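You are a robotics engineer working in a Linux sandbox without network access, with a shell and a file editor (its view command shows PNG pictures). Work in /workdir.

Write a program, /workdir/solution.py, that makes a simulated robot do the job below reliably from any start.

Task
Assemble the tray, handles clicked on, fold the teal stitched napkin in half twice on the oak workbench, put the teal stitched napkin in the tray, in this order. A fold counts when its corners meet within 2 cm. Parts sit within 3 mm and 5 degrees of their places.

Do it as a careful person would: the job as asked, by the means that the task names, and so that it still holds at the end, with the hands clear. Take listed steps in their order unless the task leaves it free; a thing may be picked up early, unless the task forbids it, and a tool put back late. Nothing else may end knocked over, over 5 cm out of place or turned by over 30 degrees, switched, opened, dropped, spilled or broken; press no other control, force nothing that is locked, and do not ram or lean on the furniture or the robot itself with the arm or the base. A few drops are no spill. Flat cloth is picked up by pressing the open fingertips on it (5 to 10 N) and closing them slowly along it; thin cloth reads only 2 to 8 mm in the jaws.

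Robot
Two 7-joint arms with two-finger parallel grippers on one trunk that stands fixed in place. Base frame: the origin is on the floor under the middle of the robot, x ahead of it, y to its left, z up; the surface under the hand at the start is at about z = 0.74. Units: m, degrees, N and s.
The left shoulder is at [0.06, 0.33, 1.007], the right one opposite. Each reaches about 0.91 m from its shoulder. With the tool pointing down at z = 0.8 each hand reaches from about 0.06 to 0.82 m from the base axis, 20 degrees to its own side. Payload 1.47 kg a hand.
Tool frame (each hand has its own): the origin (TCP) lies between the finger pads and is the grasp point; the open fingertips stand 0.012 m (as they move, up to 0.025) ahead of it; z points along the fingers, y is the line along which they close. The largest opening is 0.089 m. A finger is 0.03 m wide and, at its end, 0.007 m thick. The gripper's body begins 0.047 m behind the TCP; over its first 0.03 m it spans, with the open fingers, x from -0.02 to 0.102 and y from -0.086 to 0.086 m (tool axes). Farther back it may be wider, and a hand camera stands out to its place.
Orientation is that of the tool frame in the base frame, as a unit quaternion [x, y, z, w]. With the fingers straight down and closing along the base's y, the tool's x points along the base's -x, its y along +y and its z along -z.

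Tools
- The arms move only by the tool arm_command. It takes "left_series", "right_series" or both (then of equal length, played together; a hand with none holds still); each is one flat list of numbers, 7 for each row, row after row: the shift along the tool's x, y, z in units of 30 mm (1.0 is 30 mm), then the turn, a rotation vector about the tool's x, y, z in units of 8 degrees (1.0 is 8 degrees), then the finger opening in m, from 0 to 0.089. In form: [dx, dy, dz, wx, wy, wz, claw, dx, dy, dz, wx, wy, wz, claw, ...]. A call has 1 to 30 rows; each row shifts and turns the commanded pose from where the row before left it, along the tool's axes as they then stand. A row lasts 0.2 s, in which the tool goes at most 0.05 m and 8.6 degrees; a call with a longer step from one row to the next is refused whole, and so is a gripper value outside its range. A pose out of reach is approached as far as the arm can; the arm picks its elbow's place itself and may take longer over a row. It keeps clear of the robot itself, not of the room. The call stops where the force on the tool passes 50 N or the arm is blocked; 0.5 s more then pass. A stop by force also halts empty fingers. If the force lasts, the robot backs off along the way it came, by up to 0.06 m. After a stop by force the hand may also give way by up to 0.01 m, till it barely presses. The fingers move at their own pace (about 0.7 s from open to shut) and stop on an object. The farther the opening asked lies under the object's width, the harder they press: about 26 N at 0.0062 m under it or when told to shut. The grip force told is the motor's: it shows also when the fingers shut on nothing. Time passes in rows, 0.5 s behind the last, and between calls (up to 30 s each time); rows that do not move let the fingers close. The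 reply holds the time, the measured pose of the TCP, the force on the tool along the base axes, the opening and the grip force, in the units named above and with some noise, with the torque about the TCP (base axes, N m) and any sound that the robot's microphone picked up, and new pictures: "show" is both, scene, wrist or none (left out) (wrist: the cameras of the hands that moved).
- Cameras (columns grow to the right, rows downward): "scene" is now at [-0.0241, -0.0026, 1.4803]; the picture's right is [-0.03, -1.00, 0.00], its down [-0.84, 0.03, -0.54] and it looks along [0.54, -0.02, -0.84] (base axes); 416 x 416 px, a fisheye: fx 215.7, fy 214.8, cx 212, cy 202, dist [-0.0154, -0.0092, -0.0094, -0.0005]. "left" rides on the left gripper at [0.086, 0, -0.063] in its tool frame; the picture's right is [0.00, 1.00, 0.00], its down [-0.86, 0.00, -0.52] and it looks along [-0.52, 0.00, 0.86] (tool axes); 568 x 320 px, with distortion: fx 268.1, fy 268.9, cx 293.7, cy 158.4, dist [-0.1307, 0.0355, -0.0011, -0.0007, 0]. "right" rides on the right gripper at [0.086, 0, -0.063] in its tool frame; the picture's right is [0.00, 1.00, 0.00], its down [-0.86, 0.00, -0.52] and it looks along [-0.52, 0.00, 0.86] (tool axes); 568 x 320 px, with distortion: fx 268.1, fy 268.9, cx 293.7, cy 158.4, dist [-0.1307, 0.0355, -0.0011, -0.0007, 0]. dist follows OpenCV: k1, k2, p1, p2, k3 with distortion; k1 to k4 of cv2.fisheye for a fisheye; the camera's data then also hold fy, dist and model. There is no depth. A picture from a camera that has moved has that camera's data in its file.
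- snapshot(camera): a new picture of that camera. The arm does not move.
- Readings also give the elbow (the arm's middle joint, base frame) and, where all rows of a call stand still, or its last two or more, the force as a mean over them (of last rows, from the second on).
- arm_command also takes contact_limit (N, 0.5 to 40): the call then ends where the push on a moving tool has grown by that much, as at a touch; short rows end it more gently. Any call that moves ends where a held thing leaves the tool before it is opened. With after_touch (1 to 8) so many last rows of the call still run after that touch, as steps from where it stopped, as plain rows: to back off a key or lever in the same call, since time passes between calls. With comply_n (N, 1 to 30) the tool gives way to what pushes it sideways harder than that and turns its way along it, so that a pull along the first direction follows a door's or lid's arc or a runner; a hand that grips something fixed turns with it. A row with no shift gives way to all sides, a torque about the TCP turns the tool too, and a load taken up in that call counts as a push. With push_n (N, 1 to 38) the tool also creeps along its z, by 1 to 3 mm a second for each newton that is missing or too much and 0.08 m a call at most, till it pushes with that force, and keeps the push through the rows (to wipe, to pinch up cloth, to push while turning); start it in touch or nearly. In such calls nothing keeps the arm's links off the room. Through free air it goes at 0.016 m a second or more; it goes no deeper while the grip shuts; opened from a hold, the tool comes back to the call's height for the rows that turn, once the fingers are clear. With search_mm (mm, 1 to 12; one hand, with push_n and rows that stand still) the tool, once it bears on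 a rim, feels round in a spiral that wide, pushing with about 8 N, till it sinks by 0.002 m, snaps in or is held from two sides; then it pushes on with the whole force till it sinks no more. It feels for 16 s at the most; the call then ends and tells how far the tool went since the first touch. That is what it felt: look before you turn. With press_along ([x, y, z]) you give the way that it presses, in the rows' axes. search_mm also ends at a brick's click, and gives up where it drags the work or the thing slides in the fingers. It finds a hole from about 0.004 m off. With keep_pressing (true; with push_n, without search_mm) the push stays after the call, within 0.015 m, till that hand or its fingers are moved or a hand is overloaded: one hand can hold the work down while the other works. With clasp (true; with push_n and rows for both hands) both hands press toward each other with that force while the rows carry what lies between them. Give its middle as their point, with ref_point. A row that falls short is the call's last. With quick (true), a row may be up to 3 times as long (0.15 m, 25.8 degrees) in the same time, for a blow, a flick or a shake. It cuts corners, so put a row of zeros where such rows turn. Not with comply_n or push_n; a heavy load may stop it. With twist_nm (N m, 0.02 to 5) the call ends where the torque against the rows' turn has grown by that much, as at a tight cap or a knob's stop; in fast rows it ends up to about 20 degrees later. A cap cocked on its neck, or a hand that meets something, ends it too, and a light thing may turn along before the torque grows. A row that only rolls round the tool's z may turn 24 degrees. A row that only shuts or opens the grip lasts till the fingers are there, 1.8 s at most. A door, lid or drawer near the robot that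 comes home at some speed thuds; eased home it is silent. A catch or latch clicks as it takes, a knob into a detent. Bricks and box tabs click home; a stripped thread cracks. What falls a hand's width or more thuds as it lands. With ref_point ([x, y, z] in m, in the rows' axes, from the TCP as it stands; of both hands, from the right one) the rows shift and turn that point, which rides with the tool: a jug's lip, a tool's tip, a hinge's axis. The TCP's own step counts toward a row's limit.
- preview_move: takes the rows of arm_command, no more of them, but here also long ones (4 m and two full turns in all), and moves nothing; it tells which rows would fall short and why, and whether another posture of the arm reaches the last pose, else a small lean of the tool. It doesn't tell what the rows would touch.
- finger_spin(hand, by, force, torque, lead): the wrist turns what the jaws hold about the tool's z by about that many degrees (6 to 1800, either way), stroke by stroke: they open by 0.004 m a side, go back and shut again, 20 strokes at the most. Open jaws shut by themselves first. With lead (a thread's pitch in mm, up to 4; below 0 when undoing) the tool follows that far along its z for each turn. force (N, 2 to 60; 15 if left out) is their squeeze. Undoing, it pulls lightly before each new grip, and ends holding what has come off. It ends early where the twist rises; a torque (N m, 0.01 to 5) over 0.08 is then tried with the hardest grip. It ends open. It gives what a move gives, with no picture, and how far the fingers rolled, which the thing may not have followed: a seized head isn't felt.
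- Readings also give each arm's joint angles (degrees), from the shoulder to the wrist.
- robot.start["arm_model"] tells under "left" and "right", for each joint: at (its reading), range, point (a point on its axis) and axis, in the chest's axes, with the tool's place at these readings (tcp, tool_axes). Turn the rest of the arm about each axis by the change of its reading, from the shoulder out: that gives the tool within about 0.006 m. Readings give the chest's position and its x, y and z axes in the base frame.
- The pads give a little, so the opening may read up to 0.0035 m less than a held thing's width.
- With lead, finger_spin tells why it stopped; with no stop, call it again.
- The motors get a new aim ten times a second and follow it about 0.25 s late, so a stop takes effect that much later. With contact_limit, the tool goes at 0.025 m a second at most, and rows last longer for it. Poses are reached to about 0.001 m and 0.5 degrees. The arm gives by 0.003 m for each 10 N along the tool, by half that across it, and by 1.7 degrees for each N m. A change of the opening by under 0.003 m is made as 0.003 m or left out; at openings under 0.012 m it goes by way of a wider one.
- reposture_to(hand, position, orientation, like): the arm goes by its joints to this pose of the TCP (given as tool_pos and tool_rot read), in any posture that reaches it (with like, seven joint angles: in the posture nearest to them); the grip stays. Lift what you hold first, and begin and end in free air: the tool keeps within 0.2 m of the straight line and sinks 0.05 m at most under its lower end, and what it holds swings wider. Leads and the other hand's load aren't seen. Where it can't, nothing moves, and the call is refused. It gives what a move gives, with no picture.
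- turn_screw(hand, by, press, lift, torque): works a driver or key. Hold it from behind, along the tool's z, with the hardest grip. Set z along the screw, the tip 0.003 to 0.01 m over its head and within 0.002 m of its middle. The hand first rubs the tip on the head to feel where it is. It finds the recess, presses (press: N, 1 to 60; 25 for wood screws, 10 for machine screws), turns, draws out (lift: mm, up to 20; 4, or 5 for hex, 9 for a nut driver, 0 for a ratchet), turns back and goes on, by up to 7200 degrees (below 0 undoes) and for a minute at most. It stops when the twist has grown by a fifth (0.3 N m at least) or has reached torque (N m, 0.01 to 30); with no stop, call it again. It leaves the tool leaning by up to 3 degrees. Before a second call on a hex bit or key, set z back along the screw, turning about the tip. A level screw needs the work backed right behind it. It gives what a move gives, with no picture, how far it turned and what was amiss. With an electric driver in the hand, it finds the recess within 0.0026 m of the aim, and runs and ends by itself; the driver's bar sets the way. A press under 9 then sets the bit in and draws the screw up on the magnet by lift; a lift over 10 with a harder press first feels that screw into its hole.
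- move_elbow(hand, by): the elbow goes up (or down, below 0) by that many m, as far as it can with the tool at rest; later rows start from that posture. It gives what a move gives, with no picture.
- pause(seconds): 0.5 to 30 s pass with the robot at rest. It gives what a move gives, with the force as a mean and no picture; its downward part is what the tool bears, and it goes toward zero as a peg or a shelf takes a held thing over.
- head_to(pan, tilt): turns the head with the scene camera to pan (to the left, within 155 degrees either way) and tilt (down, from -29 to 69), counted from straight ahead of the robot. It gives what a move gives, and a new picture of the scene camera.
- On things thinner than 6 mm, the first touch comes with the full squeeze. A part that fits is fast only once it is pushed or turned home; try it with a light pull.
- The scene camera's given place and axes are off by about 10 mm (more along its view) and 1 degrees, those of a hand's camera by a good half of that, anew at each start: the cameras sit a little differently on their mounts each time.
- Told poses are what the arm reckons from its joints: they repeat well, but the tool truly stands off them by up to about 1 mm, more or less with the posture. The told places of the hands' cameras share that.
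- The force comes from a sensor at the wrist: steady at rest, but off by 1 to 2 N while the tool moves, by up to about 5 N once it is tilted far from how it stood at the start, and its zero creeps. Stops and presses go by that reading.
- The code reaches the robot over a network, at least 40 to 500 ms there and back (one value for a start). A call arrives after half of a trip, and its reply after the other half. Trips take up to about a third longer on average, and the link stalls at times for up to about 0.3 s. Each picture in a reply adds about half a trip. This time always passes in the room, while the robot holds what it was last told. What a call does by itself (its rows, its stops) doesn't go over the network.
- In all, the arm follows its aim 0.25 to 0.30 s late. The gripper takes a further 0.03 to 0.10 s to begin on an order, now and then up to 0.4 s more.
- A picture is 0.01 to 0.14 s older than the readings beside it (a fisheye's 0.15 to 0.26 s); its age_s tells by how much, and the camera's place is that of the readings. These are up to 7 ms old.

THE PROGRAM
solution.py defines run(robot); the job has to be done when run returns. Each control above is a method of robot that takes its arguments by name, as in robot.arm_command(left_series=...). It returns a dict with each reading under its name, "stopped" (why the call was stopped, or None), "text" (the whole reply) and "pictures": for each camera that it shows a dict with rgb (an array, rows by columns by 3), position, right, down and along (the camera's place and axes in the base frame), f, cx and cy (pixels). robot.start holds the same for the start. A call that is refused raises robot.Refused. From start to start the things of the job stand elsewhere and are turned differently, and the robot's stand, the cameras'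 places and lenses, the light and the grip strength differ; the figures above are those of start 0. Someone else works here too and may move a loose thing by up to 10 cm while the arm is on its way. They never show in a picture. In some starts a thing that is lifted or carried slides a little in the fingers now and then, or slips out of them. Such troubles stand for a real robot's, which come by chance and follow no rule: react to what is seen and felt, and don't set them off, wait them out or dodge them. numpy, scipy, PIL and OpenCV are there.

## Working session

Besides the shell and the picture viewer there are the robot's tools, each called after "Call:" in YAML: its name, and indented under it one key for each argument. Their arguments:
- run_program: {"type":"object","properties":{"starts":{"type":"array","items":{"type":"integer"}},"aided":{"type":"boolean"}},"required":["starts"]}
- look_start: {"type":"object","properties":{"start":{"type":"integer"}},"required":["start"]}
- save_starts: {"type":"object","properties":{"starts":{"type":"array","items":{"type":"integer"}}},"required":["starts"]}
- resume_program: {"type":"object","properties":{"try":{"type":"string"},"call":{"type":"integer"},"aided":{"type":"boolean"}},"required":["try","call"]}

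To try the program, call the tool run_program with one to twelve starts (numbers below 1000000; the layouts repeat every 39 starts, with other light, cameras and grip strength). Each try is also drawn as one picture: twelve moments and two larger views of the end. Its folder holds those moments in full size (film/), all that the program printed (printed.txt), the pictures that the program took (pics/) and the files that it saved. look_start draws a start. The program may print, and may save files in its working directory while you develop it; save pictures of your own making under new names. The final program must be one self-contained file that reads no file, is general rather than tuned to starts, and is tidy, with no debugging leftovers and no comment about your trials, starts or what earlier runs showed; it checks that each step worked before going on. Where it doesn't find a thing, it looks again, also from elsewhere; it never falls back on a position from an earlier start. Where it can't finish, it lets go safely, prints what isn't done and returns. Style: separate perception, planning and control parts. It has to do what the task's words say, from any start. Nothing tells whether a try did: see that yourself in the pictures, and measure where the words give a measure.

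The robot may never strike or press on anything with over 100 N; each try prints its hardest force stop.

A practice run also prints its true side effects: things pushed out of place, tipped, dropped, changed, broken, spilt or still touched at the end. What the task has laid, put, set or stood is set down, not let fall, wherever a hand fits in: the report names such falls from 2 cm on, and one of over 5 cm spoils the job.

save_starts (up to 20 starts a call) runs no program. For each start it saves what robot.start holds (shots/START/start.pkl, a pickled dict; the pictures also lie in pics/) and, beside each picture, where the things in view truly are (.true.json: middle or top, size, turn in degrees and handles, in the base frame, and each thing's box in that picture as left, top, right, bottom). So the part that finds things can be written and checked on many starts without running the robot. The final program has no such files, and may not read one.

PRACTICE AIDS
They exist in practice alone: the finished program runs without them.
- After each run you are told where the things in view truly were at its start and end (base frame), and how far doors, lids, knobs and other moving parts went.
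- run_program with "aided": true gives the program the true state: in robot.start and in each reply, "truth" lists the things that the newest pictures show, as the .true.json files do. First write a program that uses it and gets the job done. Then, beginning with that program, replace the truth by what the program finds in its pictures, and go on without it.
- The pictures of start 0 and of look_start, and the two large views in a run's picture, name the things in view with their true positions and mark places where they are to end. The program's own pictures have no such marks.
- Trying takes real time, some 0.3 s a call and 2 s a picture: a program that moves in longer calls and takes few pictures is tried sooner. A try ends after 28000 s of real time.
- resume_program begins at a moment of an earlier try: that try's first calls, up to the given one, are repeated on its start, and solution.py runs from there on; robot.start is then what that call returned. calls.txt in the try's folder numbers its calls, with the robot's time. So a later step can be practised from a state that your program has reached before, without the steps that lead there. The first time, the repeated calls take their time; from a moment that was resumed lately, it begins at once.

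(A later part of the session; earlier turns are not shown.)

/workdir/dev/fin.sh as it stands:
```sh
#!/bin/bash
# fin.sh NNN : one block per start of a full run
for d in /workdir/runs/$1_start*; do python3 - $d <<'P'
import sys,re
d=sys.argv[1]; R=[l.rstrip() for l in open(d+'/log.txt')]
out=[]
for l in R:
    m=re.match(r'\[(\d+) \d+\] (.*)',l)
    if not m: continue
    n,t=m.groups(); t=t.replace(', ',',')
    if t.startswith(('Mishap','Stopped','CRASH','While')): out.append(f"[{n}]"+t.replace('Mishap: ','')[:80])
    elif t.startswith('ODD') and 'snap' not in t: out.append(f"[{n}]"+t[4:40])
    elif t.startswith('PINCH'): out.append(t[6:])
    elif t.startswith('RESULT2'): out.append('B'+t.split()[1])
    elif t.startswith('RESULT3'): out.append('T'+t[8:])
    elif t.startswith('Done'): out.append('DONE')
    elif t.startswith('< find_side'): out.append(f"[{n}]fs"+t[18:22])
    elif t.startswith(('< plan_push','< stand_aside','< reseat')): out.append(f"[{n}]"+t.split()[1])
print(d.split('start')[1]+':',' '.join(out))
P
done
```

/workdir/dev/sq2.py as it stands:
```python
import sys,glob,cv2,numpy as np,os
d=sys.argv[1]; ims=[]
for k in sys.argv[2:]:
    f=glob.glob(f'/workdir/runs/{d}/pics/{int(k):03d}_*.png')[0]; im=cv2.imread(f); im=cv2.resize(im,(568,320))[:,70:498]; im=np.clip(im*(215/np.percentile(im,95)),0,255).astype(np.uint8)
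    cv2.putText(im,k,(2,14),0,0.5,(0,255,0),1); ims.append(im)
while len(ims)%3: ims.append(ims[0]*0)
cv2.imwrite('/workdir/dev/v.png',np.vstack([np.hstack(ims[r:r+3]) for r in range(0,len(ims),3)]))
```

View /workdir/dev/v.png

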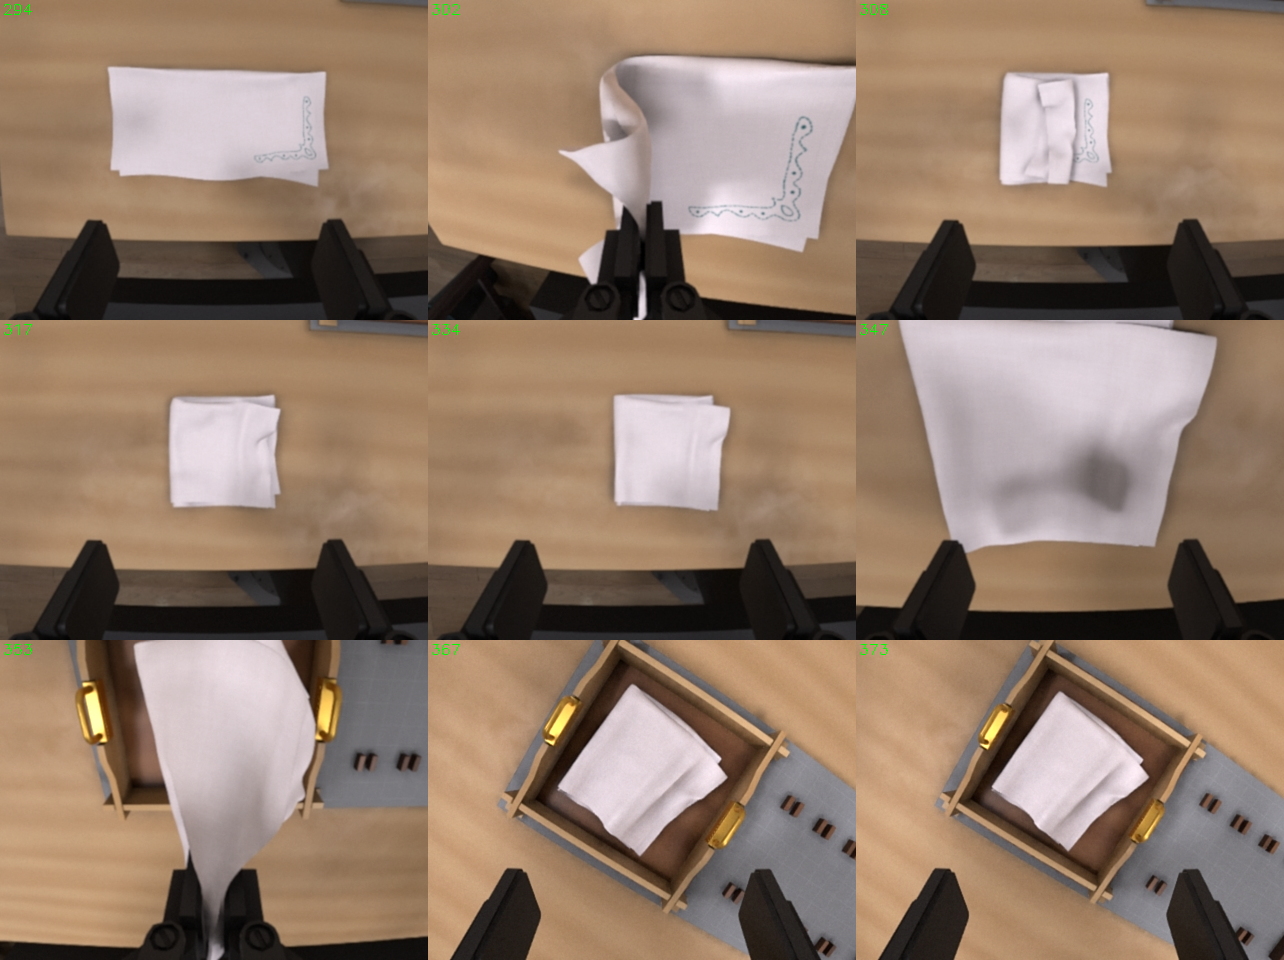

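```bash
cd /workdir && cat src/35_cloth.py src/45_cloth_plan.py; cat dev/st.py; cat dev/x_c.py; cat dev/x_f.py
```

```text
# ======================================================================================
# Perception: the napkin
# ======================================================================================
CLOTH_LEVEL = BENCH_LEVEL + 1.5 * MM


class Outline:
    """The napkin's rim as one view shows it, with the least rectangle round it (its x roughly ahead)."""

    def __init__(self, rim, is_edge):
        self.edge, self.is_whole = rim[is_edge], bool(is_edge.all())
        flat = rim[:, :2].astype(np.float32)
        centre, size, angle = cv2.minAreaRect(flat)
        quarters = round(angle / 90)
        self.frame = Pose([*centre, rim[0, 2]], turn(Z, angle - 90 * quarters))
        self.size = np.roll(size, quarters)
        self.area = cv2.contourArea(flat)

    def extent(self, ray, band=8 * MM):
        """How far the napkin reaches along the x axis of the frame `ray`."""
        points = ray.inv()(self.edge)
        along = points[(np.abs(points[:, 1]) < band) & (points[:, 0] > 0), 0]
        if len(along) < 4:
            raise Mishap("an edge of the napkin is not where it was")
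        return np.median(along[along > along.max() - 4 * MM])

    def centred(self, ray):
        """The frame shifted along its x axis to midway between two edges."""
        return ray @ Pose(X * (self.extent(ray) - self.extent(ray.reversed())) / 2)

    def centre_line(self):
        """For a napkin halved towards the robot: the frame along its middle, parallel to its corners, x to the left."""
        rays = [(self.frame @ Pose(Y * y)).reversed() for y in (-0.105, 0.105)]
        right, left = (ray(X * self.extent(ray)) for ray in rays)
        line = Pose((left + right) / 2, turn(Z, heading(left - right)))
        return self.centred(line @ Pose([0.0, -self.size[1] / 4, MM]))

    def is_shown_by(self, view):
        """Whether another view, as far as it sees the rim, shows the napkin just inside it and none just outside."""
        outward = unit((self.edge - self.frame.p) * [1, 1, 0]) * 0.012
        inner, outer = (points[view.sees(points)] for points in (self.edge - outward, self.edge + outward))
        return min(len(inner), len(outer)) > 10 and cloth_share(view, inner) > 0.7 and cloth_share(view, outer) < 0.3

    def covers(self, size, slack, fill=0.8):
        """Whether it is a rectangle of about this size."""
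        return bool(np.all(np.abs(self.size - size) < slack) and self.area > fill * self.size.prod())


def cloth_mask(view, shade=0.3):
    red, blue, light = view.colours()
    return (blue - red > 0.27) & (light > -shade)


def cloth_share(view, points):
    """How many of these points the napkin covers in the view."""
    return sample(cloth_mask(view, 0.6).astype(np.float32), view.project(points)).mean()


def find_outline(view, kit, level=CLOTH_LEVEL):
    """The outline of the broadest white patch in the view, or None."""
    board = view.silhouette(Box(kit.pose, *Kit.BOARD)) > view.silhouette(Box(kit.pose, *Kit.BASE))
    covered = grown(board, 2) | grown(sum(view.silhouette(box) for box in view.fingers), 4)
    white = (cloth_mask(view) & ~covered).astype(np.uint8)
    depth = cv2.distanceTransform(white, cv2.DIST_L2, 3)
    if depth.max() < 12:
        return None
    labels = cv2.connectedComponents(white)[1]
    patch = (labels == labels.flat[np.argmax(depth)]).astype(np.uint8)
    rim = cv2.findContours(patch, cv2.RETR_EXTERNAL, cv2.CHAIN_APPROX_NONE)[0][0][:, 0]
    return Outline(view.on_level(rim, level), view.inside(rim) & ~grown(covered, 1)[rim[:, 1], rim[:, 0]])


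def bench_front(view, y):
    """How near to the robot the bench comes, at about this y."""
    red, blue, light = view.colours()
    bare, points = view.from_above((np.hypot(red, blue) < 0.15) & (light > -0.5), np.array([0.35, y, BENCH_LEVEL]), 0.25, 4 * MM)
    rows = np.flatnonzero((bare[:, 40:-40] > 0.5).mean(1) > 0.5)
    if len(rows) < 5:
        raise Mishap("the bench's edge is not in sight")
    return points[rows[0], 0, 0]


# ======================================================================================
# Planning: the napkin
#
# The first fold is made by pinching the fold line and lifting it, so that the halves hang side
# by side, and trailing them down. For the second, one end is pinched and turned over on to the
# other; the hem that the pinch leaves is then stroked out.
# ======================================================================================
class Layout:
    """Where the napkin is folded: beside the board, near the bench's front edge."""

    def __init__(self, kit, front):
        y = self.lane(kit)
        self.open = Pose([front + 0.2, y, CLOTH_LEVEL])
        self.first_crease = Pose([front + 0.185, y, CLOTH_LEVEL])

    @staticmethod
    def lane(kit):
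        return Box(kit.pose, *Kit.BOARD).high[1] + 0.138


def tool_on(point, facing, opening):
    """The upright tool with its fingertips at the point."""
    return Pose(point + Z * fingertip_depth(opening), tool_axes(facing))


def plan_drape(fold_line, crease, drop, lean=10.0, trail=0.03):
    """Frames that the fold line goes through: up and over, down to the crease's place, and away when let go.

    The cloth hangs `drop` below the fingers, and it is laid along the crease frame's x.
    """
    def at(x, height, leaning=0.0):
        return crease @ Pose([x, 0.0, height], turn(Y, leaning))

    back, high = -drop - trail - 0.02, drop + 0.02
    start, swing = at(back, high), wrap(crease.yaw - fold_line.yaw)
    over = [Pose(at_level(fold_line.p + t * (start.p - fold_line.p), start.p[2]), turn(Z, fold_line.yaw + t * swing))
            for t in np.linspace(0.0, 1.0, 5)]
    down = [at(back + 0.005, drop + 0.004), at(back + 0.035, drop - 0.012), at(back + 0.035 + 0.6 * drop, 0.45 * drop, lean / 2),
            at(0.01 - trail, 0.025, lean), at(-0.008, 0.016, lean), at(0.0, 0.008, lean)]
    return over, down, [at(0.04, 0.008, lean), at(0.045, 0.06)]


def plan_turnover(start, end, stages, lean=20.0):
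    """Frames on the arch over which a pinched end goes; the stages run from 0 to 1."""
    height = 0.45 * length(end.p - start.p)
    return [Pose(start.p + (end.p - start.p) * (1 - np.cos(t * np.pi)) / 2 + Z * (height * np.sin(t * np.pi) + 0.01 * t),
                 start.R @ turn(Y, -lean * t)) for t in stages]


def plan_carry(reach, square, kit):
    """The tool's poses for taking the folded napkin up, over the tray, and for setting it down on the tray's floor.

    The pinch gathers it into a ridge along its second crease, close to the four loose corners so that they keep together.
    The far end droops, and is trailed out on the way down.
    """
    take = tool_on(square.frame([-36 * MM, -5 * MM, 2.5 * MM]), square.frame.yaw, WIDE_OPEN)
    floor = kit.pose.raised(Kit.FLOOR + 1.5 * MM)
    gives = [floor @ Pose(R=turn(Z, 90 * k)) @ square.frame.inv() @ take for k in range(4)]
    give = min(gives, key=lambda give: abs(reach.roll(give))
               + 60 * (not keeps_clear(give(gripper_outline(WIDE_OPEN)), kit.uprights(), 4 * MM)))
    return take, (give @ Pose(-8 * MM * X)).raised(0.145), give
import glob,re,ast,sys
import numpy as np
SL={'069':9.5,'070':6.5,'071':5.5}
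rows=[]
for f in sorted(glob.glob('runs/0[67]?_start*/log.txt')):
    n=f[5:8]
    if n<'064': continue
    L=open(f).read().split('\n')
    r2=[i for i,l in enumerate(L) if 'RESULT2' in l]
    if not r2: continue
    i=r2[0]; C=np.array(ast.literal_eval(re.search(r'\[\[.*\]\]',L[i]).group(0))); B=int(L[i].split('RESULT2')[1].split()[0])
    O=[]
    for k,l in enumerate(L):
        m=re.search(r'\] O \[(-?\d+), (-?\d+)\] (\S+) \[(\d+), (\d+)\]',l)
        if m: O.append((k,*map(float,m.groups())))
    P=[(k,l.split('PINCH')[1].strip()) for k,l in enumerate(L[:i]) if 'PINCH' in l]
    last=P[-1][0]; after=[o for o in O if o[0]>last and o[5]<170][:5]; before=[o for o in O if o[0]<last and o[5]>200][-1]
    nre=sum('stayed behind' in l for l in L[:i])
    ws=[p for k,p in P if k>before[0]]
    rows.append((SL.get(n,4.5),(C[0,1]+C[1,1])/2,f"{n} {f[14:18]} s{SL.get(n,4.5)} r{nre} B{B} top{C[0,1]},{C[1,1]} x{C[0,0]},{C[1,0]} bot{C[2,0]},{C[2,1]} L{before[5]:.0f} W{[int(o[5]) for o in after]} y{[int(o[2]+o[5]/2-before[2]) for o in after]} {' '.join(ws)}".replace(', ',',')))
for r in sorted(rows): print(r[2])
NapkinFolder.END_PINCHES=[(o,f,s+1*MM) for o,f,s in NapkinFolder.END_PINCHES]
def experiment(robot):
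    v=dict(x=-34,y=-4,back=10,n=4,op=89,f=6,ang=0,side=0); v.update(variant()); op=v['op']*MM
    place=Workplace(robot); scout=Scout(place); tray,N=TrayBuilder(place,scout),NapkinFolder(place,scout)
    for arm in (place.left,place.right): arm.reposture(place.parking(arm))
    tray.retry(scout.find_kit); tray.retry(scout.calibrate_left)
    N.fold(); arm=place.left
    def state():
        C=corners(N.link); return f"{spread(C)} {imm(C-C[2:].mean(0))} z{_N['top']}".replace(' ','')
    goal=Pose([0.40,N.layout.open.p[1]+0.0,CLOTH_LEVEL]); sq=N.find(); print('TRIAL',[v[k] for k in('x','y','ang','op','f','back','side')],state()); area=sq.area
    for k in range(v['n']):
        take=tool_on(sq.frame([v['x']*MM,v['y']*MM,2.5*MM]),sq.frame.yaw+v['ang'],op); give=goal@sq.frame.inv()@take
        N.hover(arm,take,op); N.pinch({arm:take},v['f'],4*MM)
        w=arm.width; give=give.raised(arm.pose.p[2]-take.p[2]); ahead=give.shifted(turn(Z,v['ang'])@[v['back']*MM,v['side']*MM,0])
        arm.move(arm.pose.raised(0.145),give.shifted([0.1,0,0.145]),ahead.raised(0.145),step=0.02,rest=3); w2=arm.width
        if k==0:
            a=place.right; at=arm.pose.p-Z*0.04
            try:
                cv2.imwrite('side.png',N.link.call('snapshot',camera='scene')['pictures']['scene']['rgb'][...,::-1])
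            except Exception as e: print('E',e)
        arm.move(ahead.raised(0.06),step=0.012)
        arm.feel_towards(give.raised(5*MM),5,5*MM)
        N.unpinch(); N.rise([arm],0.06)
        s=state(); N.last_seen=goal.p; sq=N.find()
        print('TRIAL',f"w{w*1000:.1f} {s} d{imm(sq.frame.p-goal.p)[:2]} a{sq.area/area:.2f} {imm(sq.size)}".replace(', ',','))
        if sq.area<0.75*area: break
def imm(v): return np.round(np.asarray(v)*1000).astype(int).tolist()
def spread(C): return round(1000*max(np.linalg.norm(a-b) for a in C for b in C))
_N={'I':None,'ims':[],'p':''}
def corners(link):
    if 'truth' not in link.readings: _N['top']=0; _N['t']={'centre':np.zeros(3)}; return np.zeros((4,3))
    link.call('snapshot',camera='scene')
    ts=truth('teal')
    if not ts: link.call('head_to',pan=10,tilt=55); ts=truth('teal')
    if not ts: _N['top']=0; return np.zeros((4,3))
    t=_N['t']=ts[0]; C=np.array(t['own_corners']); _N['top']=round((t['top_z']-0.74)*1000)
    if _N['I'] is None:
        o=np.argsort(-C[:,0]); fl,fr=sorted(o[:2],key=lambda i:-C[i,1]); nl,nr=sorted(o[2:],key=lambda i:-C[i,1]); _N['I']=[fl,nl,fr,nr]
    return C[_N['I']]
def _watch():
    F=NapkinFolder; pinch,drape,carry,f2,st=F.pinch,F.drape,F.carry,F.fold_second,F.stroke
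    def state(s):
        C=corners(s.link); return f"{spread(C)} {imm(C-C[2:].mean(0))} z{_N['top']}"
    def pinch2(s,tools,*a,**k):
        if _N['I'] is None: corners(s.link)
        pinch(s,tools,*a,**k); _N['p']=f"w {[mm(a.width) for a in tools]}"
    def drape2(s,arms,*a):
        drape(s,arms,*a); C=corners(s.link); print('RESULT1',[imm(C[i]-C[j])[:2] for i,j in((0,1),(2,3))],_N['p'])
    def st2(s,o,*a):
        st(s,o,*a)
        if not s.strokes: print('RESULT2',state(s))
    def carry2(s,a):
        carry(s,a); print('RESULT3',state(s),'at',imm(s.kit.pose.inv()(_N['t']['centre'])[:2]),_N['p'])
    F.pinch,F.drape,F.carry,F.stroke=pinch2,drape2,carry2,st2
    fo=find_outline; lb=F.is_left_behind
    def lb2(s,view,end):
        sh=cloth_share(view, end(np.mgrid[-0.045:-0.015:7j, 0.0:0.05:11j, 0:0:1j].reshape(3, -1).T))
        print('PINCH',f"{s.left.width*1000:.1f}/{sh:.2f}")
        return lb(view,end)
    F.is_left_behind=lb2; wf=F.work_fingers
    def wf2(s,arms,ops,**k):
        wf(s,arms,ops,**k)
        if k.get('push_n')==10 and ops[-1]==0: print('PINCH',f"w{s.left.width*1000:.1f}")
    F.work_fingers=wf2
    def fo2(view,kit,*a):
        o=fo(view,kit,*a)
        if o and o.is_whole and view.opening>0.08:
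            print('O',imm(o.frame.p[:2]),round(o.frame.yaw,1),imm(o.size),round(o.area/o.size.prod(),2))
            if o.size.min()<0.2:
                im=cv2.resize(view.from_above(view.rgb[...,1],o.frame.p+Y*0.05*(o.size.max()>0.2),0.09,MM)[0][::-1,::-1],(120,120),interpolation=cv2.INTER_AREA); _N['ims'].append(cv2.cvtColor(np.clip(im*230/np.percentile(im,95),0,255).astype(np.uint8),cv2.COLOR_GRAY2BGR))
                cv2.imwrite('seq1.png',np.hstack(_N['ims'][-10:]))
        return o
    globals()['find_outline']=fo2
    sb=Outline.is_shown_by
    def sb2(o,view):
        outward = unit((o.edge - o.frame.p) * [1, 1, 0]) * 0.012
        inner, outer = (points[view.sees(points)] for points in (o.edge - outward, o.edge + outward))
        print('SHOWN',len(inner),len(outer),round(cloth_share(view,inner),2),round(cloth_share(view,outer),2)); return sb(o,view)
    Outline.is_shown_by=sb2
    trace(None,'plan_carry',lambda r,reach,sq,kit:f"give {fp(r[2])} roll {reach.roll(r[2]):.0f} spare {[round(reach.spare(p)*1000) for p in r]} clear {1000*min(b.distance(r[2](gripper_outline(WIDE_OPEN))).min() for b in kit.uprights()):.1f}")
_watch(); TrayBuilder.ATTEMPTS=7
```

```bash
cd /workdir && python3 dev/sq2.py 073_start2005 309 311 317 325 327 340; python3 dev/st.py
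```

```text
068 1033 s4.5 r1 B17 top-8,-14 x-7,-8 bot2,-2 L251 W[124,140,134,137,137] y[15,18,10,-13,-12] w6.4 w2.8 2.3/0.00
068 1021 s4.5 r0 B15 top-1,-13 x-8,-3 bot2,-2 L256 W[127,135,135,135,135] y[22,14,6,6,6] w4.3 3.2/0.01
065 1030 s4.5 r1 B13 top-3,-10 x-6,-7 bot0,-1 L246 W[122,133,132,144,137] y[14,-2,-5,-32,-33] w2.9 2.6/0.00
068 1030 s4.5 r0 B18 top1,-14 x0,4 bot3,-2 L256 W[124,135,135,135,136] y[19,13,3,-4,-4] w3.8 3.2/0.04
072 1032 s4.5 r0 B17 top0,-13 x-1,4 bot3,-2 L256 W[124,135,136,134,134] y[22,15,3,-5,-5] w4.8 2.4/0.00
066 1004 s4.5 r0 B12 top-1,-9 x-1,2 bot3,-2 L256 W[125,134,133,132,132] y[19,0,0,-7,-7] w4.8 2.4/0.00
066 1030 s4.5 r0 B12 top-1,-9 x-3,-1 bot3,-3 L254 W[125,133,132,135,135] y[18,12,10,3,3] w4.8 3.2/0.00
064 1012 s4.5 r0 B11 top-1,-8 x-2,-2 bot4,-4 L255 W[126,130,130,131,132] y[22,18,12,5,6] w6.7 w3.5 2.9/0.14
065 1004 s4.5 r0 B16 top0,-9 x2,6 bot4,-3 L255 W[125,132,132,132,132] y[20,16,11,6,6] w2.4 2.4/0.05
067 1007 s4.5 r0 B12 top0,-9 x1,1 bot3,-2 L257 W[124,134,132,133,133] y[19,-4,-5,-12,-12] w3.9 2.3/0.00
072 1019 s4.5 r0 B15 top0,-9 x3,5 bot3,-3 L256 W[124,131,132,132,132] y[20,13,9,4,4] w4.3 2.4/0.14
072 1023 s4.5 r0 B13 top0,-9 x-4,0 bot4,-3 L254 W[127,130,130,132,132] y[21,17,18,12,12] w3.9 2.3/0.03
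065 1001 s4.5 r0 B11 top-1,-7 x5,3 bot3,-2 L254 W[124,129,130,131,131] y[20,15,11,10,10] w5.3 2.4/0.00
067 1030 s4.5 r0 B13 top1,-9 x-1,2 bot3,-3 L253 W[126,134,133,133,133] y[21,10,4,-4,-3] w3.8 3.2/0.07
068 1009 s4.5 r1 B13 top1,-9 x-6,2 bot2,-2 L254 W[125,135,134,134,134] y[12,-1,-6,-12,-12] w6.0 w2.4 2.4/0.00
072 1028 s4.5 r0 B13 top0,-8 x-1,3 bot3,-2 L255 W[125,132,132,132,132] y[20,1,0,-5,-4] w4.8 2.4/0.00
064 1015 s4.5 r0 B14 top1,-8 x3,6 bot3,-3 L255 W[124,129,130,131,131] y[20,17,12,9,9] w4.4 2.3/0.00
064 1018 s4.5 r0 B12 top1,-8 x-4,1 bot4,-3 L254 W[125,131,131,132,133] y[21,17,13,6,5] w4.0 2.4/0.00
065 1007 s4.5 r0 B11 top1,-8 x-2,-1 bot4,-3 L255 W[126,133,132,132,132] y[20,8,4,-2,-2] w2.8 2.3/0.00
066 1007 s4.5 r0 B10 top1,-8 x-3,-4 bot3,-3 L255 W[125,133,133,134,133] y[21,14,10,4,3] w4.8 2.3/0.00
066 1021 s4.5 r0 B16 top4,-11 x-5,-2 bot3,-2 L255 W[125,136,135,136,136] y[20,16,8,2,2] w4.3 2.4/0.00
068 1001 s4.5 r0 B13 top1,-8 x-1,3 bot4,-3 L254 W[125,132,132,132,132] y[21,18,14,10,9] w4.6 2.4/0.00
068 1007 s4.5 r0 B11 top1,-8 x1,-2 bot4,-3 L256 W[124,131,132,133,133] y[20,13,9,0,1] w4.4 3.2/0.00
065 1014 s4.5 r0 B9 top1,-7 x-3,-1 bot2,-2 L254 W[125,131,131,131,131] y[19,14,14,7,7] w4.8 2.4/0.00
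072 1017 s4.5 r0 B9 top1,-7 x-4,-1 bot2,-1 L255 W[125,130,130,130,130] y[21,15,12,5,4] w5.3 2.4/0.00
064 1027 s4.5 r1 B7 top1,-6 x-3,-2 bot2,-2 L253 W[125,128,128,133,133] y[8,1,-2,-7,-7] w4.7 2.5/0.08
065 1005 s4.5 r0 B9 top1,-6 x-3,-2 bot3,-3 L253 W[126,131,131,132,132] y[23,16,13,8,7] w4.0 2.3/0.00
064 1030 s4.5 r0 B13 top2,-6 x-7,-5 bot2,-3 L254 W[126,132,131,135,137] y[21,15,11,8,9] w6.1 w4.8 3.2/0.00
065 1002 s4.5 r0 B9 top2,-6 x-4,-2 bot2,-2 L254 W[126,134,131,131,132] y[21,10,4,0,0] w6.4 w2.9 2.3/0.00
065 1010 s4.5 r1 B8 top1,-5 x-4,-3 bot1,-3 L255 W[127,132,131,129,130] y[11,5,4,0,0] w2.4 2.4/0.00
072 1025 s4.5 r0 B10 top2,-6 x-5,-2 bot2,-2 L254 W[125,131,130,132,132] y[20,17,13,6,6] w4.8 2.3/0.00
064 1000 s4.5 r0 B11 top3,-6 x-3,-4 bot4,-4 L255 W[126,132,132,133,133] y[21,17,12,4,4] w4.1 2.4/0.03
064 1033 s4.5 r0 B12 top4,-7 x-3,-1 bot4,-4 L254 W[125,132,132,132,133] y[20,19,16,13,13] w4.4 2.3/0.00
067 1008 s4.5 r0 B9 top3,-6 x-2,-1 bot3,-3 L254 W[125,130,131,130,130] y[20,16,12,6,6] w4.7 2.5/0.01
066 1033 s4.5 r1 B7 top1,-3 x-5,-6 bot0,-1 L254 W[127,131,130,132,133] y[13,9,7,7,7] w3.2 2.8/0.00
068 1013 s4.5 r0 B9 top3,-5 x-2,-2 bot3,-3 L255 W[126,131,131,132,132] y[21,16,14,11,11] w5.2 2.4/0.00
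067 1021 s4.5 r0 B10 top4,-5 x2,4 bot2,-4 L256 W[127,128,128,127,128] y[22,18,11,7,8] w4.0 3.2/0.05
072 1022 s4.5 r0 B8 top2,-3 x-3,-5 bot2,-2 L255 W[126,131,131,132,131] y[22,16,13,9,8] w5.2 3.0/0.01
064 1021 s4.5 r0 B21 top-4,4 x-3,-9 bot-10,4 L261 W[130,129,130,131,132] y[26,22,19,13,14] w2.9 2.4/0.00
068 1008 s4.5 r0 B13 top6,-6 x-6,-4 bot3,-2 L256 W[126,134,133,133,133] y[21,14,9,2,1] w4.4 2.5/0.02
072 1020 s4.5 r0 B11 top3,-3 x-3,-2 bot2,-2 L255 W[126,128,129,129,130] y[21,17,12,4,6] w6.5 w4.9 2.3/0.01
065 1008 s4.5 r0 B11 top6,-5 x-2,-1 bot3,-2 L254 W[125,130,129,130,130] y[22,16,17,11,12] w4.4 2.5/0.01
068 1004 s4.5 r0 B10 top6,-5 x-1,1 bot2,-3 L256 W[126,129,129,129,130] y[22,17,14,4,5] w4.8 3.2/0.07
064 1009 s4.5 r0 B13 top7,-5 x1,5 bot4,-4 L253 W[127,129,130,127,127] y[22,13,14,6,6] w4.0 3.2/0.00
065 1011 s4.5 r0 B11 top5,-3 x4,2 bot3,-3 L256 W[126,128,129,129,129] y[22,17,17,10,10] w3.1 2.9/0.14
072 1031 s4.5 r0 B10 top6,-4 x-3,-1 bot3,-3 L254 W[125,127,127,128,128] y[22,17,13,3,3] w2.7 2.4/0.01
065 1006 s4.5 r0 B9 top5,-2 x-4,-3 bot2,-1 L254 W[126,129,129,131,131] y[22,17,12,8,8] w5.1 2.5/0.00
066 1001 s4.5 r0 B12 top7,-2 x-3,4 bot3,-4 L253 W[129,127,126,126,126] y[25,21,16,14,15] w6.3 w2.8 2.4/0.00
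066 1013 s4.5 r0 B19 top7,-1 x-15,-11 bot2,-3 L254 W[129,135,135,134,134] y[25,17,15,11,11] w5.2 2.4/0.00
072 1026 s4.5 r0 B12 top8,-2 x2,1 bot3,-4 L253 W[128,128,129,126,126] y[24,7,5,-2,-2] w6.8 w2.4 2.4/0.00
064 1024 s4.5 r0 B12 top7,0 x-2,-4 bot2,-2 L254 W[126,128,128,129,129] y[22,18,13,9,9] w6.6 w4.9 2.4/0.00
066 1008 s4.5 r0 B18 top11,4 x-8,-6 bot2,-3 L253 W[130,128,129,129,129] y[23,25,20,16,16] w6.8 w2.9 2.5/0.00
065 1013 s4.5 r0 B16 top11,5 x-4,-7 bot3,-3 L255 W[130,129,131,130,128] y[26,21,20,16,14] w5.2 2.4/0.00
064 1003 s4.5 r1 B11 top9,10 x5,-4 bot1,0 L249 W[125,127,127,125,125] y[14,10,4,-2,-2] w7.6 7.6/0.08
072 1029 s4.5 r0 B20 top15,4 x-7,-5 bot3,-3 L255 W[130,130,132,131,130] y[27,21,14,8,8] w6.8 w4.4 2.4/0.00
071 1030 s5.5 r1 B13 top-2,-11 x2,1 bot2,-2 L248 W[121,134,132,132,132] y[14,-3,-8,-16,-16] w3.2 2.9/0.00
071 1004 s5.5 r0 B16 top0,-12 x-12,-9 bot3,-3 L255 W[126,139,138,140,141] y[22,13,7,3,4] w4.4 2.4/0.01
071 1007 s5.5 r0 B11 top-3,-8 x5,2 bot2,-2 L256 W[125,130,130,131,131] y[21,16,14,9,9] w4.8 2.3/0.00
071 1009 s5.5 r0 B11 top-1,-7 x3,3 bot3,-3 L256 W[125,131,131,131,131] y[19,14,10,3,3] w4.3 2.4/0.00
071 1003 s5.5 r0 B12 top2,-6 x5,5 bot4,-3 L255 W[126,129,129,129,128] y[22,15,8,5,5] w3.5 3.2/0.13
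071 1013 s5.5 r1 B14 top4,-6 x-8,1 bot0,-3 L244 W[127,124,131,134,134] y[14,-14,-16,-34,-34] w6.4 w6.0 w2.4 2.4/0.00
071 1021 s5.5 r0 B7 top3,-3 x0,-1 bot-1,0 L256 W[124,130,129,131,131] y[22,20,14,5,5] w4.8 2.4/0.05
071 1027 s5.5 r1 B21 top10,-8 x-4,1 bot7,-7 L253 W[128,131,131,132,130] y[19,14,8,6,5] w5.8 w3.2 3.2/0.00
071 1033 s5.5 r0 B12 top6,0 x-4,-4 bot3,-3 L254 W[129,129,129,130,130] y[25,23,18,15,15] w6.4 w2.8 2.3/0.00
071 1012 s5.5 r0 B12 top8,1 x-3,-3 bot2,-2 L255 W[128,128,128,129,129] y[23,20,15,12,12] w6.4 w4.5 2.9/0.09
071 1001 s5.5 r0 B14 top11,5 x2,2 bot3,-2 L255 W[129,128,128,128,128] y[25,-1,-8,-12,-12] w4.6 3.2/0.10
071 1008 s5.5 r0 B25 top17,4 x-12,-8 bot2,-3 L254 W[131,131,132,131,131] y[27,14,8,2,3] w6.8 w2.9 2.5/0.00
070 1007 s6.5 r0 B11 top-2,-8 x2,0 bot3,-3 L255 W[125,131,131,132,132] y[21,14,12,5,5] w5.3 2.3/0.00
070 1003 s6.5 r0 B15 top1,-9 x3,6 bot3,-3 L254 W[129,131,131,130,132] y[25,19,13,2,3] w4.3 3.2/0.00
070 1012 s6.5 r0 B12 top0,-8 x2,4 bot2,-2 L255 W[125,131,131,132,132] y[20,15,12,6,6] w4.5 2.4/0.06
070 1033 s6.5 r1 B13 top-2,-5 x0,10 bot1,-2 L252 W[129,122,124,127,126] y[20,-16,-17,-45,-44] w6.4 w6.0 w6.4 w6.4 3.9/0.00
070 1004 s6.5 r0 B12 top3,-8 x1,4 bot2,-3 L257 W[125,131,130,131,131] y[21,18,14,8,9] w4.8 2.4/0.13
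070 1008 s6.5 r0 B9 top2,-6 x-4,-3 bot3,-2 L254 W[126,130,131,130,131] y[22,16,15,10,10] w4.4 2.5/0.02
070 1030 s6.5 r0 B10 top3,-6 x-3,1 bot2,-2 L256 W[126,129,130,130,131] y[21,14,11,7,7] w4.5 2.9/0.11
070 1027 s6.5 r1 B17 top8,-7 x-3,4 bot4,-4 L253 W[127,132,132,129,129] y[20,14,14,8,8] w4.3 2.9/0.00
070 1001 s6.5 r0 B11 top5,1 x-3,-6 bot3,-3 L254 W[129,128,129,129,130] y[23,19,13,10,11] w4.9 2.4/0.00
070 1021 s6.5 r0 B13 top9,0 x3,6 bot2,-3 L253 W[127,128,128,128,128] y[24,27,24,23,23] w4.8 2.4/0.00
070 1013 s6.5 r0 B14 top11,4 x2,-2 bot2,-3 L257 W[131,128,129,127,127] y[24,-1,-8,-13,-13] w6.8 w3.6 2.4/0.00
070 1009 s6.5 r0 B27 top24,8 x-7,-3 bot2,-2 L255 W[132,132,133,132,132] y[22,19,12,6,6] w6.7 w7.2 w6.7 w6.5 6.5/0.09
069 1004 s9.5 r0 B9 top3,-6 x4,2 bot2,-3 L255 W[125,130,129,133,132] y[20,16,12,2,3] w4.4 2.4/0.11
069 1001 s9.5 r0 B10 top3,-4 x3,4 bot3,-3 L255 W[129,129,128,130,129] y[24,23,21,19,18] w5.3 2.4/0.05
069 1030 s9.5 r0 B15 top8,-3 x-4,1 bot4,-3 L256 W[127,129,129,128,128] y[21,16,14,7,7] w3.5 3.2/0.07
069 1027 s9.5 r0 B16 top10,-2 x-2,-1 bot3,-3 L252 W[129,130,130,130,129] y[24,11,11,5,5] w4.3 2.5/0.14
069 1003 s9.5 r0 B16 top11,-1 x1,2 bot3,-4 L255 W[129,130,131,128,128] y[24,26,22,22,22] w2.4 2.4/0.14
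069 1033 s9.5 r0 B16 top11,2 x-4,-4 bot2,-2 L256 W[129,128,129,127,127] y[24,27,20,19,19] w4.4 2.3/0.03
069 1021 s9.5 r0 B17 top12,2 x0,2 bot4,-4 L254 W[130,130,131,130,130] y[25,26,20,19,19] w4.0 2.4/0.00
069 1012 s9.5 r0 B16 top11,5 x-4,0 bot2,-2 L253 W[129,128,129,128,129] y[25,0,-6,-13,-12] w5.1 2.4/0.00
069 1008 s9.5 r0 B17 top13,4 x-3,-2 bot3,-3 L253 W[129,129,131,129,129] y[25,27,21,20,19] w4.7 2.5/0.00
069 1013 s9.5 r0 B17 top12,5 x-6,-4 bot3,-2 L254 W[132,130,132,128,129] y[27,1,-2,-9,-8] w6.8 w2.8 2.4/0.00
069 1007 s9.5 r0 B17 top13,5 x-1,-1 bot4,-3 L255 W[131,130,131,130,130] y[26,-2,-4,-11,-11] w3.9 3.2/0.00
069 1009 s9.5 r0 B21 top16,7 x-8,-4 bot2,-2 L254 W[131,130,132,130,131] y[28,1,0,-6,-5] w6.0 w2.9 2.4/0.00
```

View /workdir/dev/v.png

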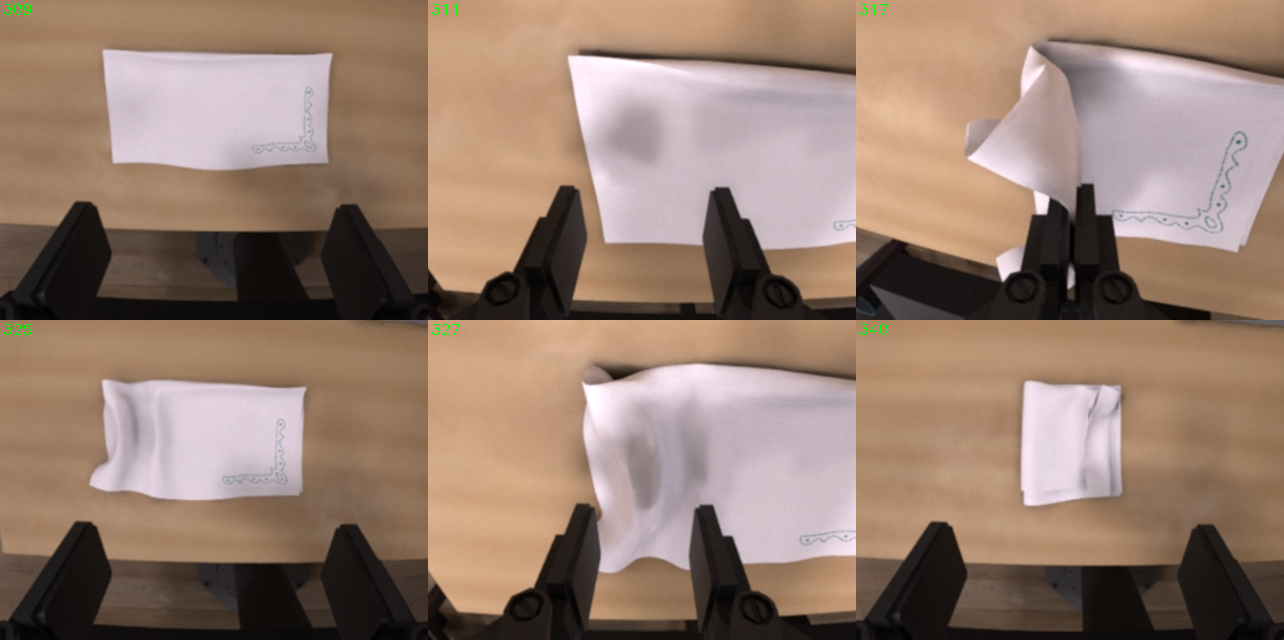

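```bash
cd /workdir && grep -h -o 'PINCH [0-9.]*/[0-9.]*' runs/0[5-7]?_start*/log.txt | sed 's/PINCH //' | awk -F/ '$2>0.1{print $2"("$1")"}' | sort | tr '\n' ' '; echo; for n in 064 065 066 067 068 072; do dev/fin.sh $n | grep -o -E '^[0-9]+:|B[0-9]+ T[0-9]+ \[\[[^ ]*' | paste - - ; done
```

```text
0.11(2.4) 0.11(2.9) 0.13(2.3) 0.13(2.4) 0.13(3.2) 0.14(2.4) 0.14(2.4) 0.14(2.5) 0.14(2.9) 0.14(2.9) 0.14(3.2) 0.15(2.9) 0.15(2.9) 0.15(3.6) 0.16(2.5) 0.17(3.5) 0.19(2.3) 0.19(6.7) 0.20(2.6) 0.20(2.9) 0.21(6.7) 0.22(3.6) 0.23(4.1) 0.24(2.3) 0.24(2.9) 0.24(6.1) 0.25(3.2) 0.25(6.5) 0.26(2.5) 0.27(2.9) 0.27(4.3) 0.27(6.8) 0.28(4.1) 0.28(7.0) 0.29(3.5) 0.30(4.5) 0.31(3.5) 0.31(3.6) 0.32(3.2) 0.32(3.2) 0.34(3.6) 0.35(2.9) 0.35(3.6) 0.36(2.9) 0.36(3.2) 0.38(2.3) 0.38(2.7) 0.39(2.7) 0.40(2.9) 0.40(3.2) 0.41(2.9) 0.42(6.4) 0.42(7.9) 0.43(2.9) 0.43(3.6) 0.43(3.6) 0.43(4.0) 0.44(2.7) 0.45(6.8) 0.46(2.9) 0.47(2.7) 0.47(6.4) 0.48(3.2) 0.48(3.2) 0.48(3.5) 0.50(5.7) 0.50(6.5) 0.51(3.5) 0.51(6.4) 0.52(6.0) 0.52(6.1) 0.53(3.2) 0.54(3.2) 0.54(6.5) 0.55(2.3) 0.55(2.7) 0.57(6.1) 0.57(6.9) 0.58(3.2) 0.58(6.9) 0.59(3.6) 0.59(4.0) 0.61(6.5) 0.62(3.5) 0.64(4.0) 0.64(6.7) 0.65(6.8) 0.67(2.3) 0.68(4.3) 0.68(6.4) 0.68(6.5) 0.68(6.8) 0.69(6.5) 0.69(6.5) 0.70(6.0) 0.73(6.3) 0.77(5.6) 0.78(3.2) 0.79(6.3) 0.85(4.9) 0.87(4.0) 0.94(6.0) 0.97(4.9) 
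1000:	B11 T12 [[-3,4,6],[-3,-4,4],[3,-4,-2],[-3,4,1]]
1003:	B11 T12 [[4,10,3],[-2,11,1],[-1,0,-2],[1,0,2]]
1006:	1009:
B13 T15 [[0,6,4],[2,-3,3],[4,-6,-1],[-4,6,1]]	1012:
B11 T14 [[-4,-6,4],[-2,-12,2],[3,1,-1],[-3,-1,0]]	1015:
B14 T13 [[3,2,6],[4,-7,2],[2,-4,-1],[-3,4,2]]	1018:
B12 T12 [[-5,2,4],[0,-8,2],[2,-3,-1],[-3,3,0]]	1021:
B21 T21 [[-11,5,0],[-10,7,-1],[-10,1,-2],[9,-1,2]]	1024:
B12 T12 [[-3,7,4],[-4,0,3],[2,-3,-1],[-2,3,1]]	1027:
B7 T9 [[-5,2,4],[-3,-6,2],[2,-3,0],[-2,3,0]]	1030:
B13 T12 [[-7,3,4],[-4,-5,2],[2,-4,-1],[-1,4,0]]	1033:
B12 T13 [[-2,-3,3],[-3,-9,2],[3,-3,0],[-4,4,0]]	
1001:	B11 T15 [[4,-6,4],[2,-11,2],[2,-3,0],[-2,3,1]]
1002:	B9 T9 [[-5,1,4],[-2,-7,1],[1,-2,-1],[-2,2,0]]
1004:	B16 T16 [[-1,4,6],[3,-5,0],[3,-7,-1],[-3,8,1]]
1005:	B9 T11 [[-4,2,6],[-2,-6,3],[2,-4,-1],[-3,3,0]]
1006:	B9 T12 [[-4,6,6],[-2,-2,3],[2,-3,-1],[-1,3,2]]
1007:	B11 T17 [[0,-8,2],[-1,-15,-1],[2,-2,-1],[-2,2,0]]
1008:	B11 T21 [[-2,1,5],[0,-12,6],[3,7,-3],[-3,-8,4]]
1010:	B8 T9 [[-5,3,2],[-4,-4,1],[1,-4,-1],[-1,4,0]]
1011:	B11 T12 [[2,5,7],[1,-5,3],[2,-4,-1],[-3,4,2]]
1013:	B16 T13 [[-5,5,5],[-6,-3,3],[1,5,-4],[-2,-5,4]]
1014:	B9 T9 [[-4,2,4],[-2,-7,1],[2,-2,-1],[-2,2,0]]
1030:	B13 T26 [[-10,-15,2],[-7,-21,0],[0,4,0],[-1,-4,0]]
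1001:	1004:
1007:	1008:
1013:	1021:
1030:	1033:
1007:	1008:
1021:	1030:
1001:	1004:
1007:	1008:
1009:	1013:
1021:	1030:
1033:	
1016:	1017:
B9 T14 [[-11,5,2],[-5,-7,1],[2,-2,0],[-1,2,1]]	1019:
B15 T18 [[-4,6,3],[-4,-4,1],[7,-6,0],[-7,5,1]]	1020:
B11 T10 [[-4,3,4],[-3,-7,1],[-1,-1,0],[2,1,1]]	1022:
B8 T7 [[0,0,4],[-5,-4,1],[0,0,0],[0,0,0]]	1023:
B13 T18 [[-10,7,6],[-5,-5,1],[3,-4,-1],[-4,3,1]]	1025:
B10 T13 [[4,7,4],[-7,4,1],[-3,-3,0],[3,3,1]]	1026:
B12 T26 [[-5,14,5],[-6,4,0],[7,-8,0],[-7,8,0]]	1028:
B13 T10 [[-3,-1,8],[0,-7,1],[0,0,-1],[0,0,2]]	1029:
B20 T24 [[-10,17,1],[-8,6,0],[4,-3,0],[-3,4,0]]	1031:
B10 T12 [[1,-1,8],[-7,-1,0],[2,4,-3],[-1,-4,2]]	1032:
B17 T15 [[-4,2,3],[1,-12,-1],[2,-2,-1],[-1,2,1]]	
```

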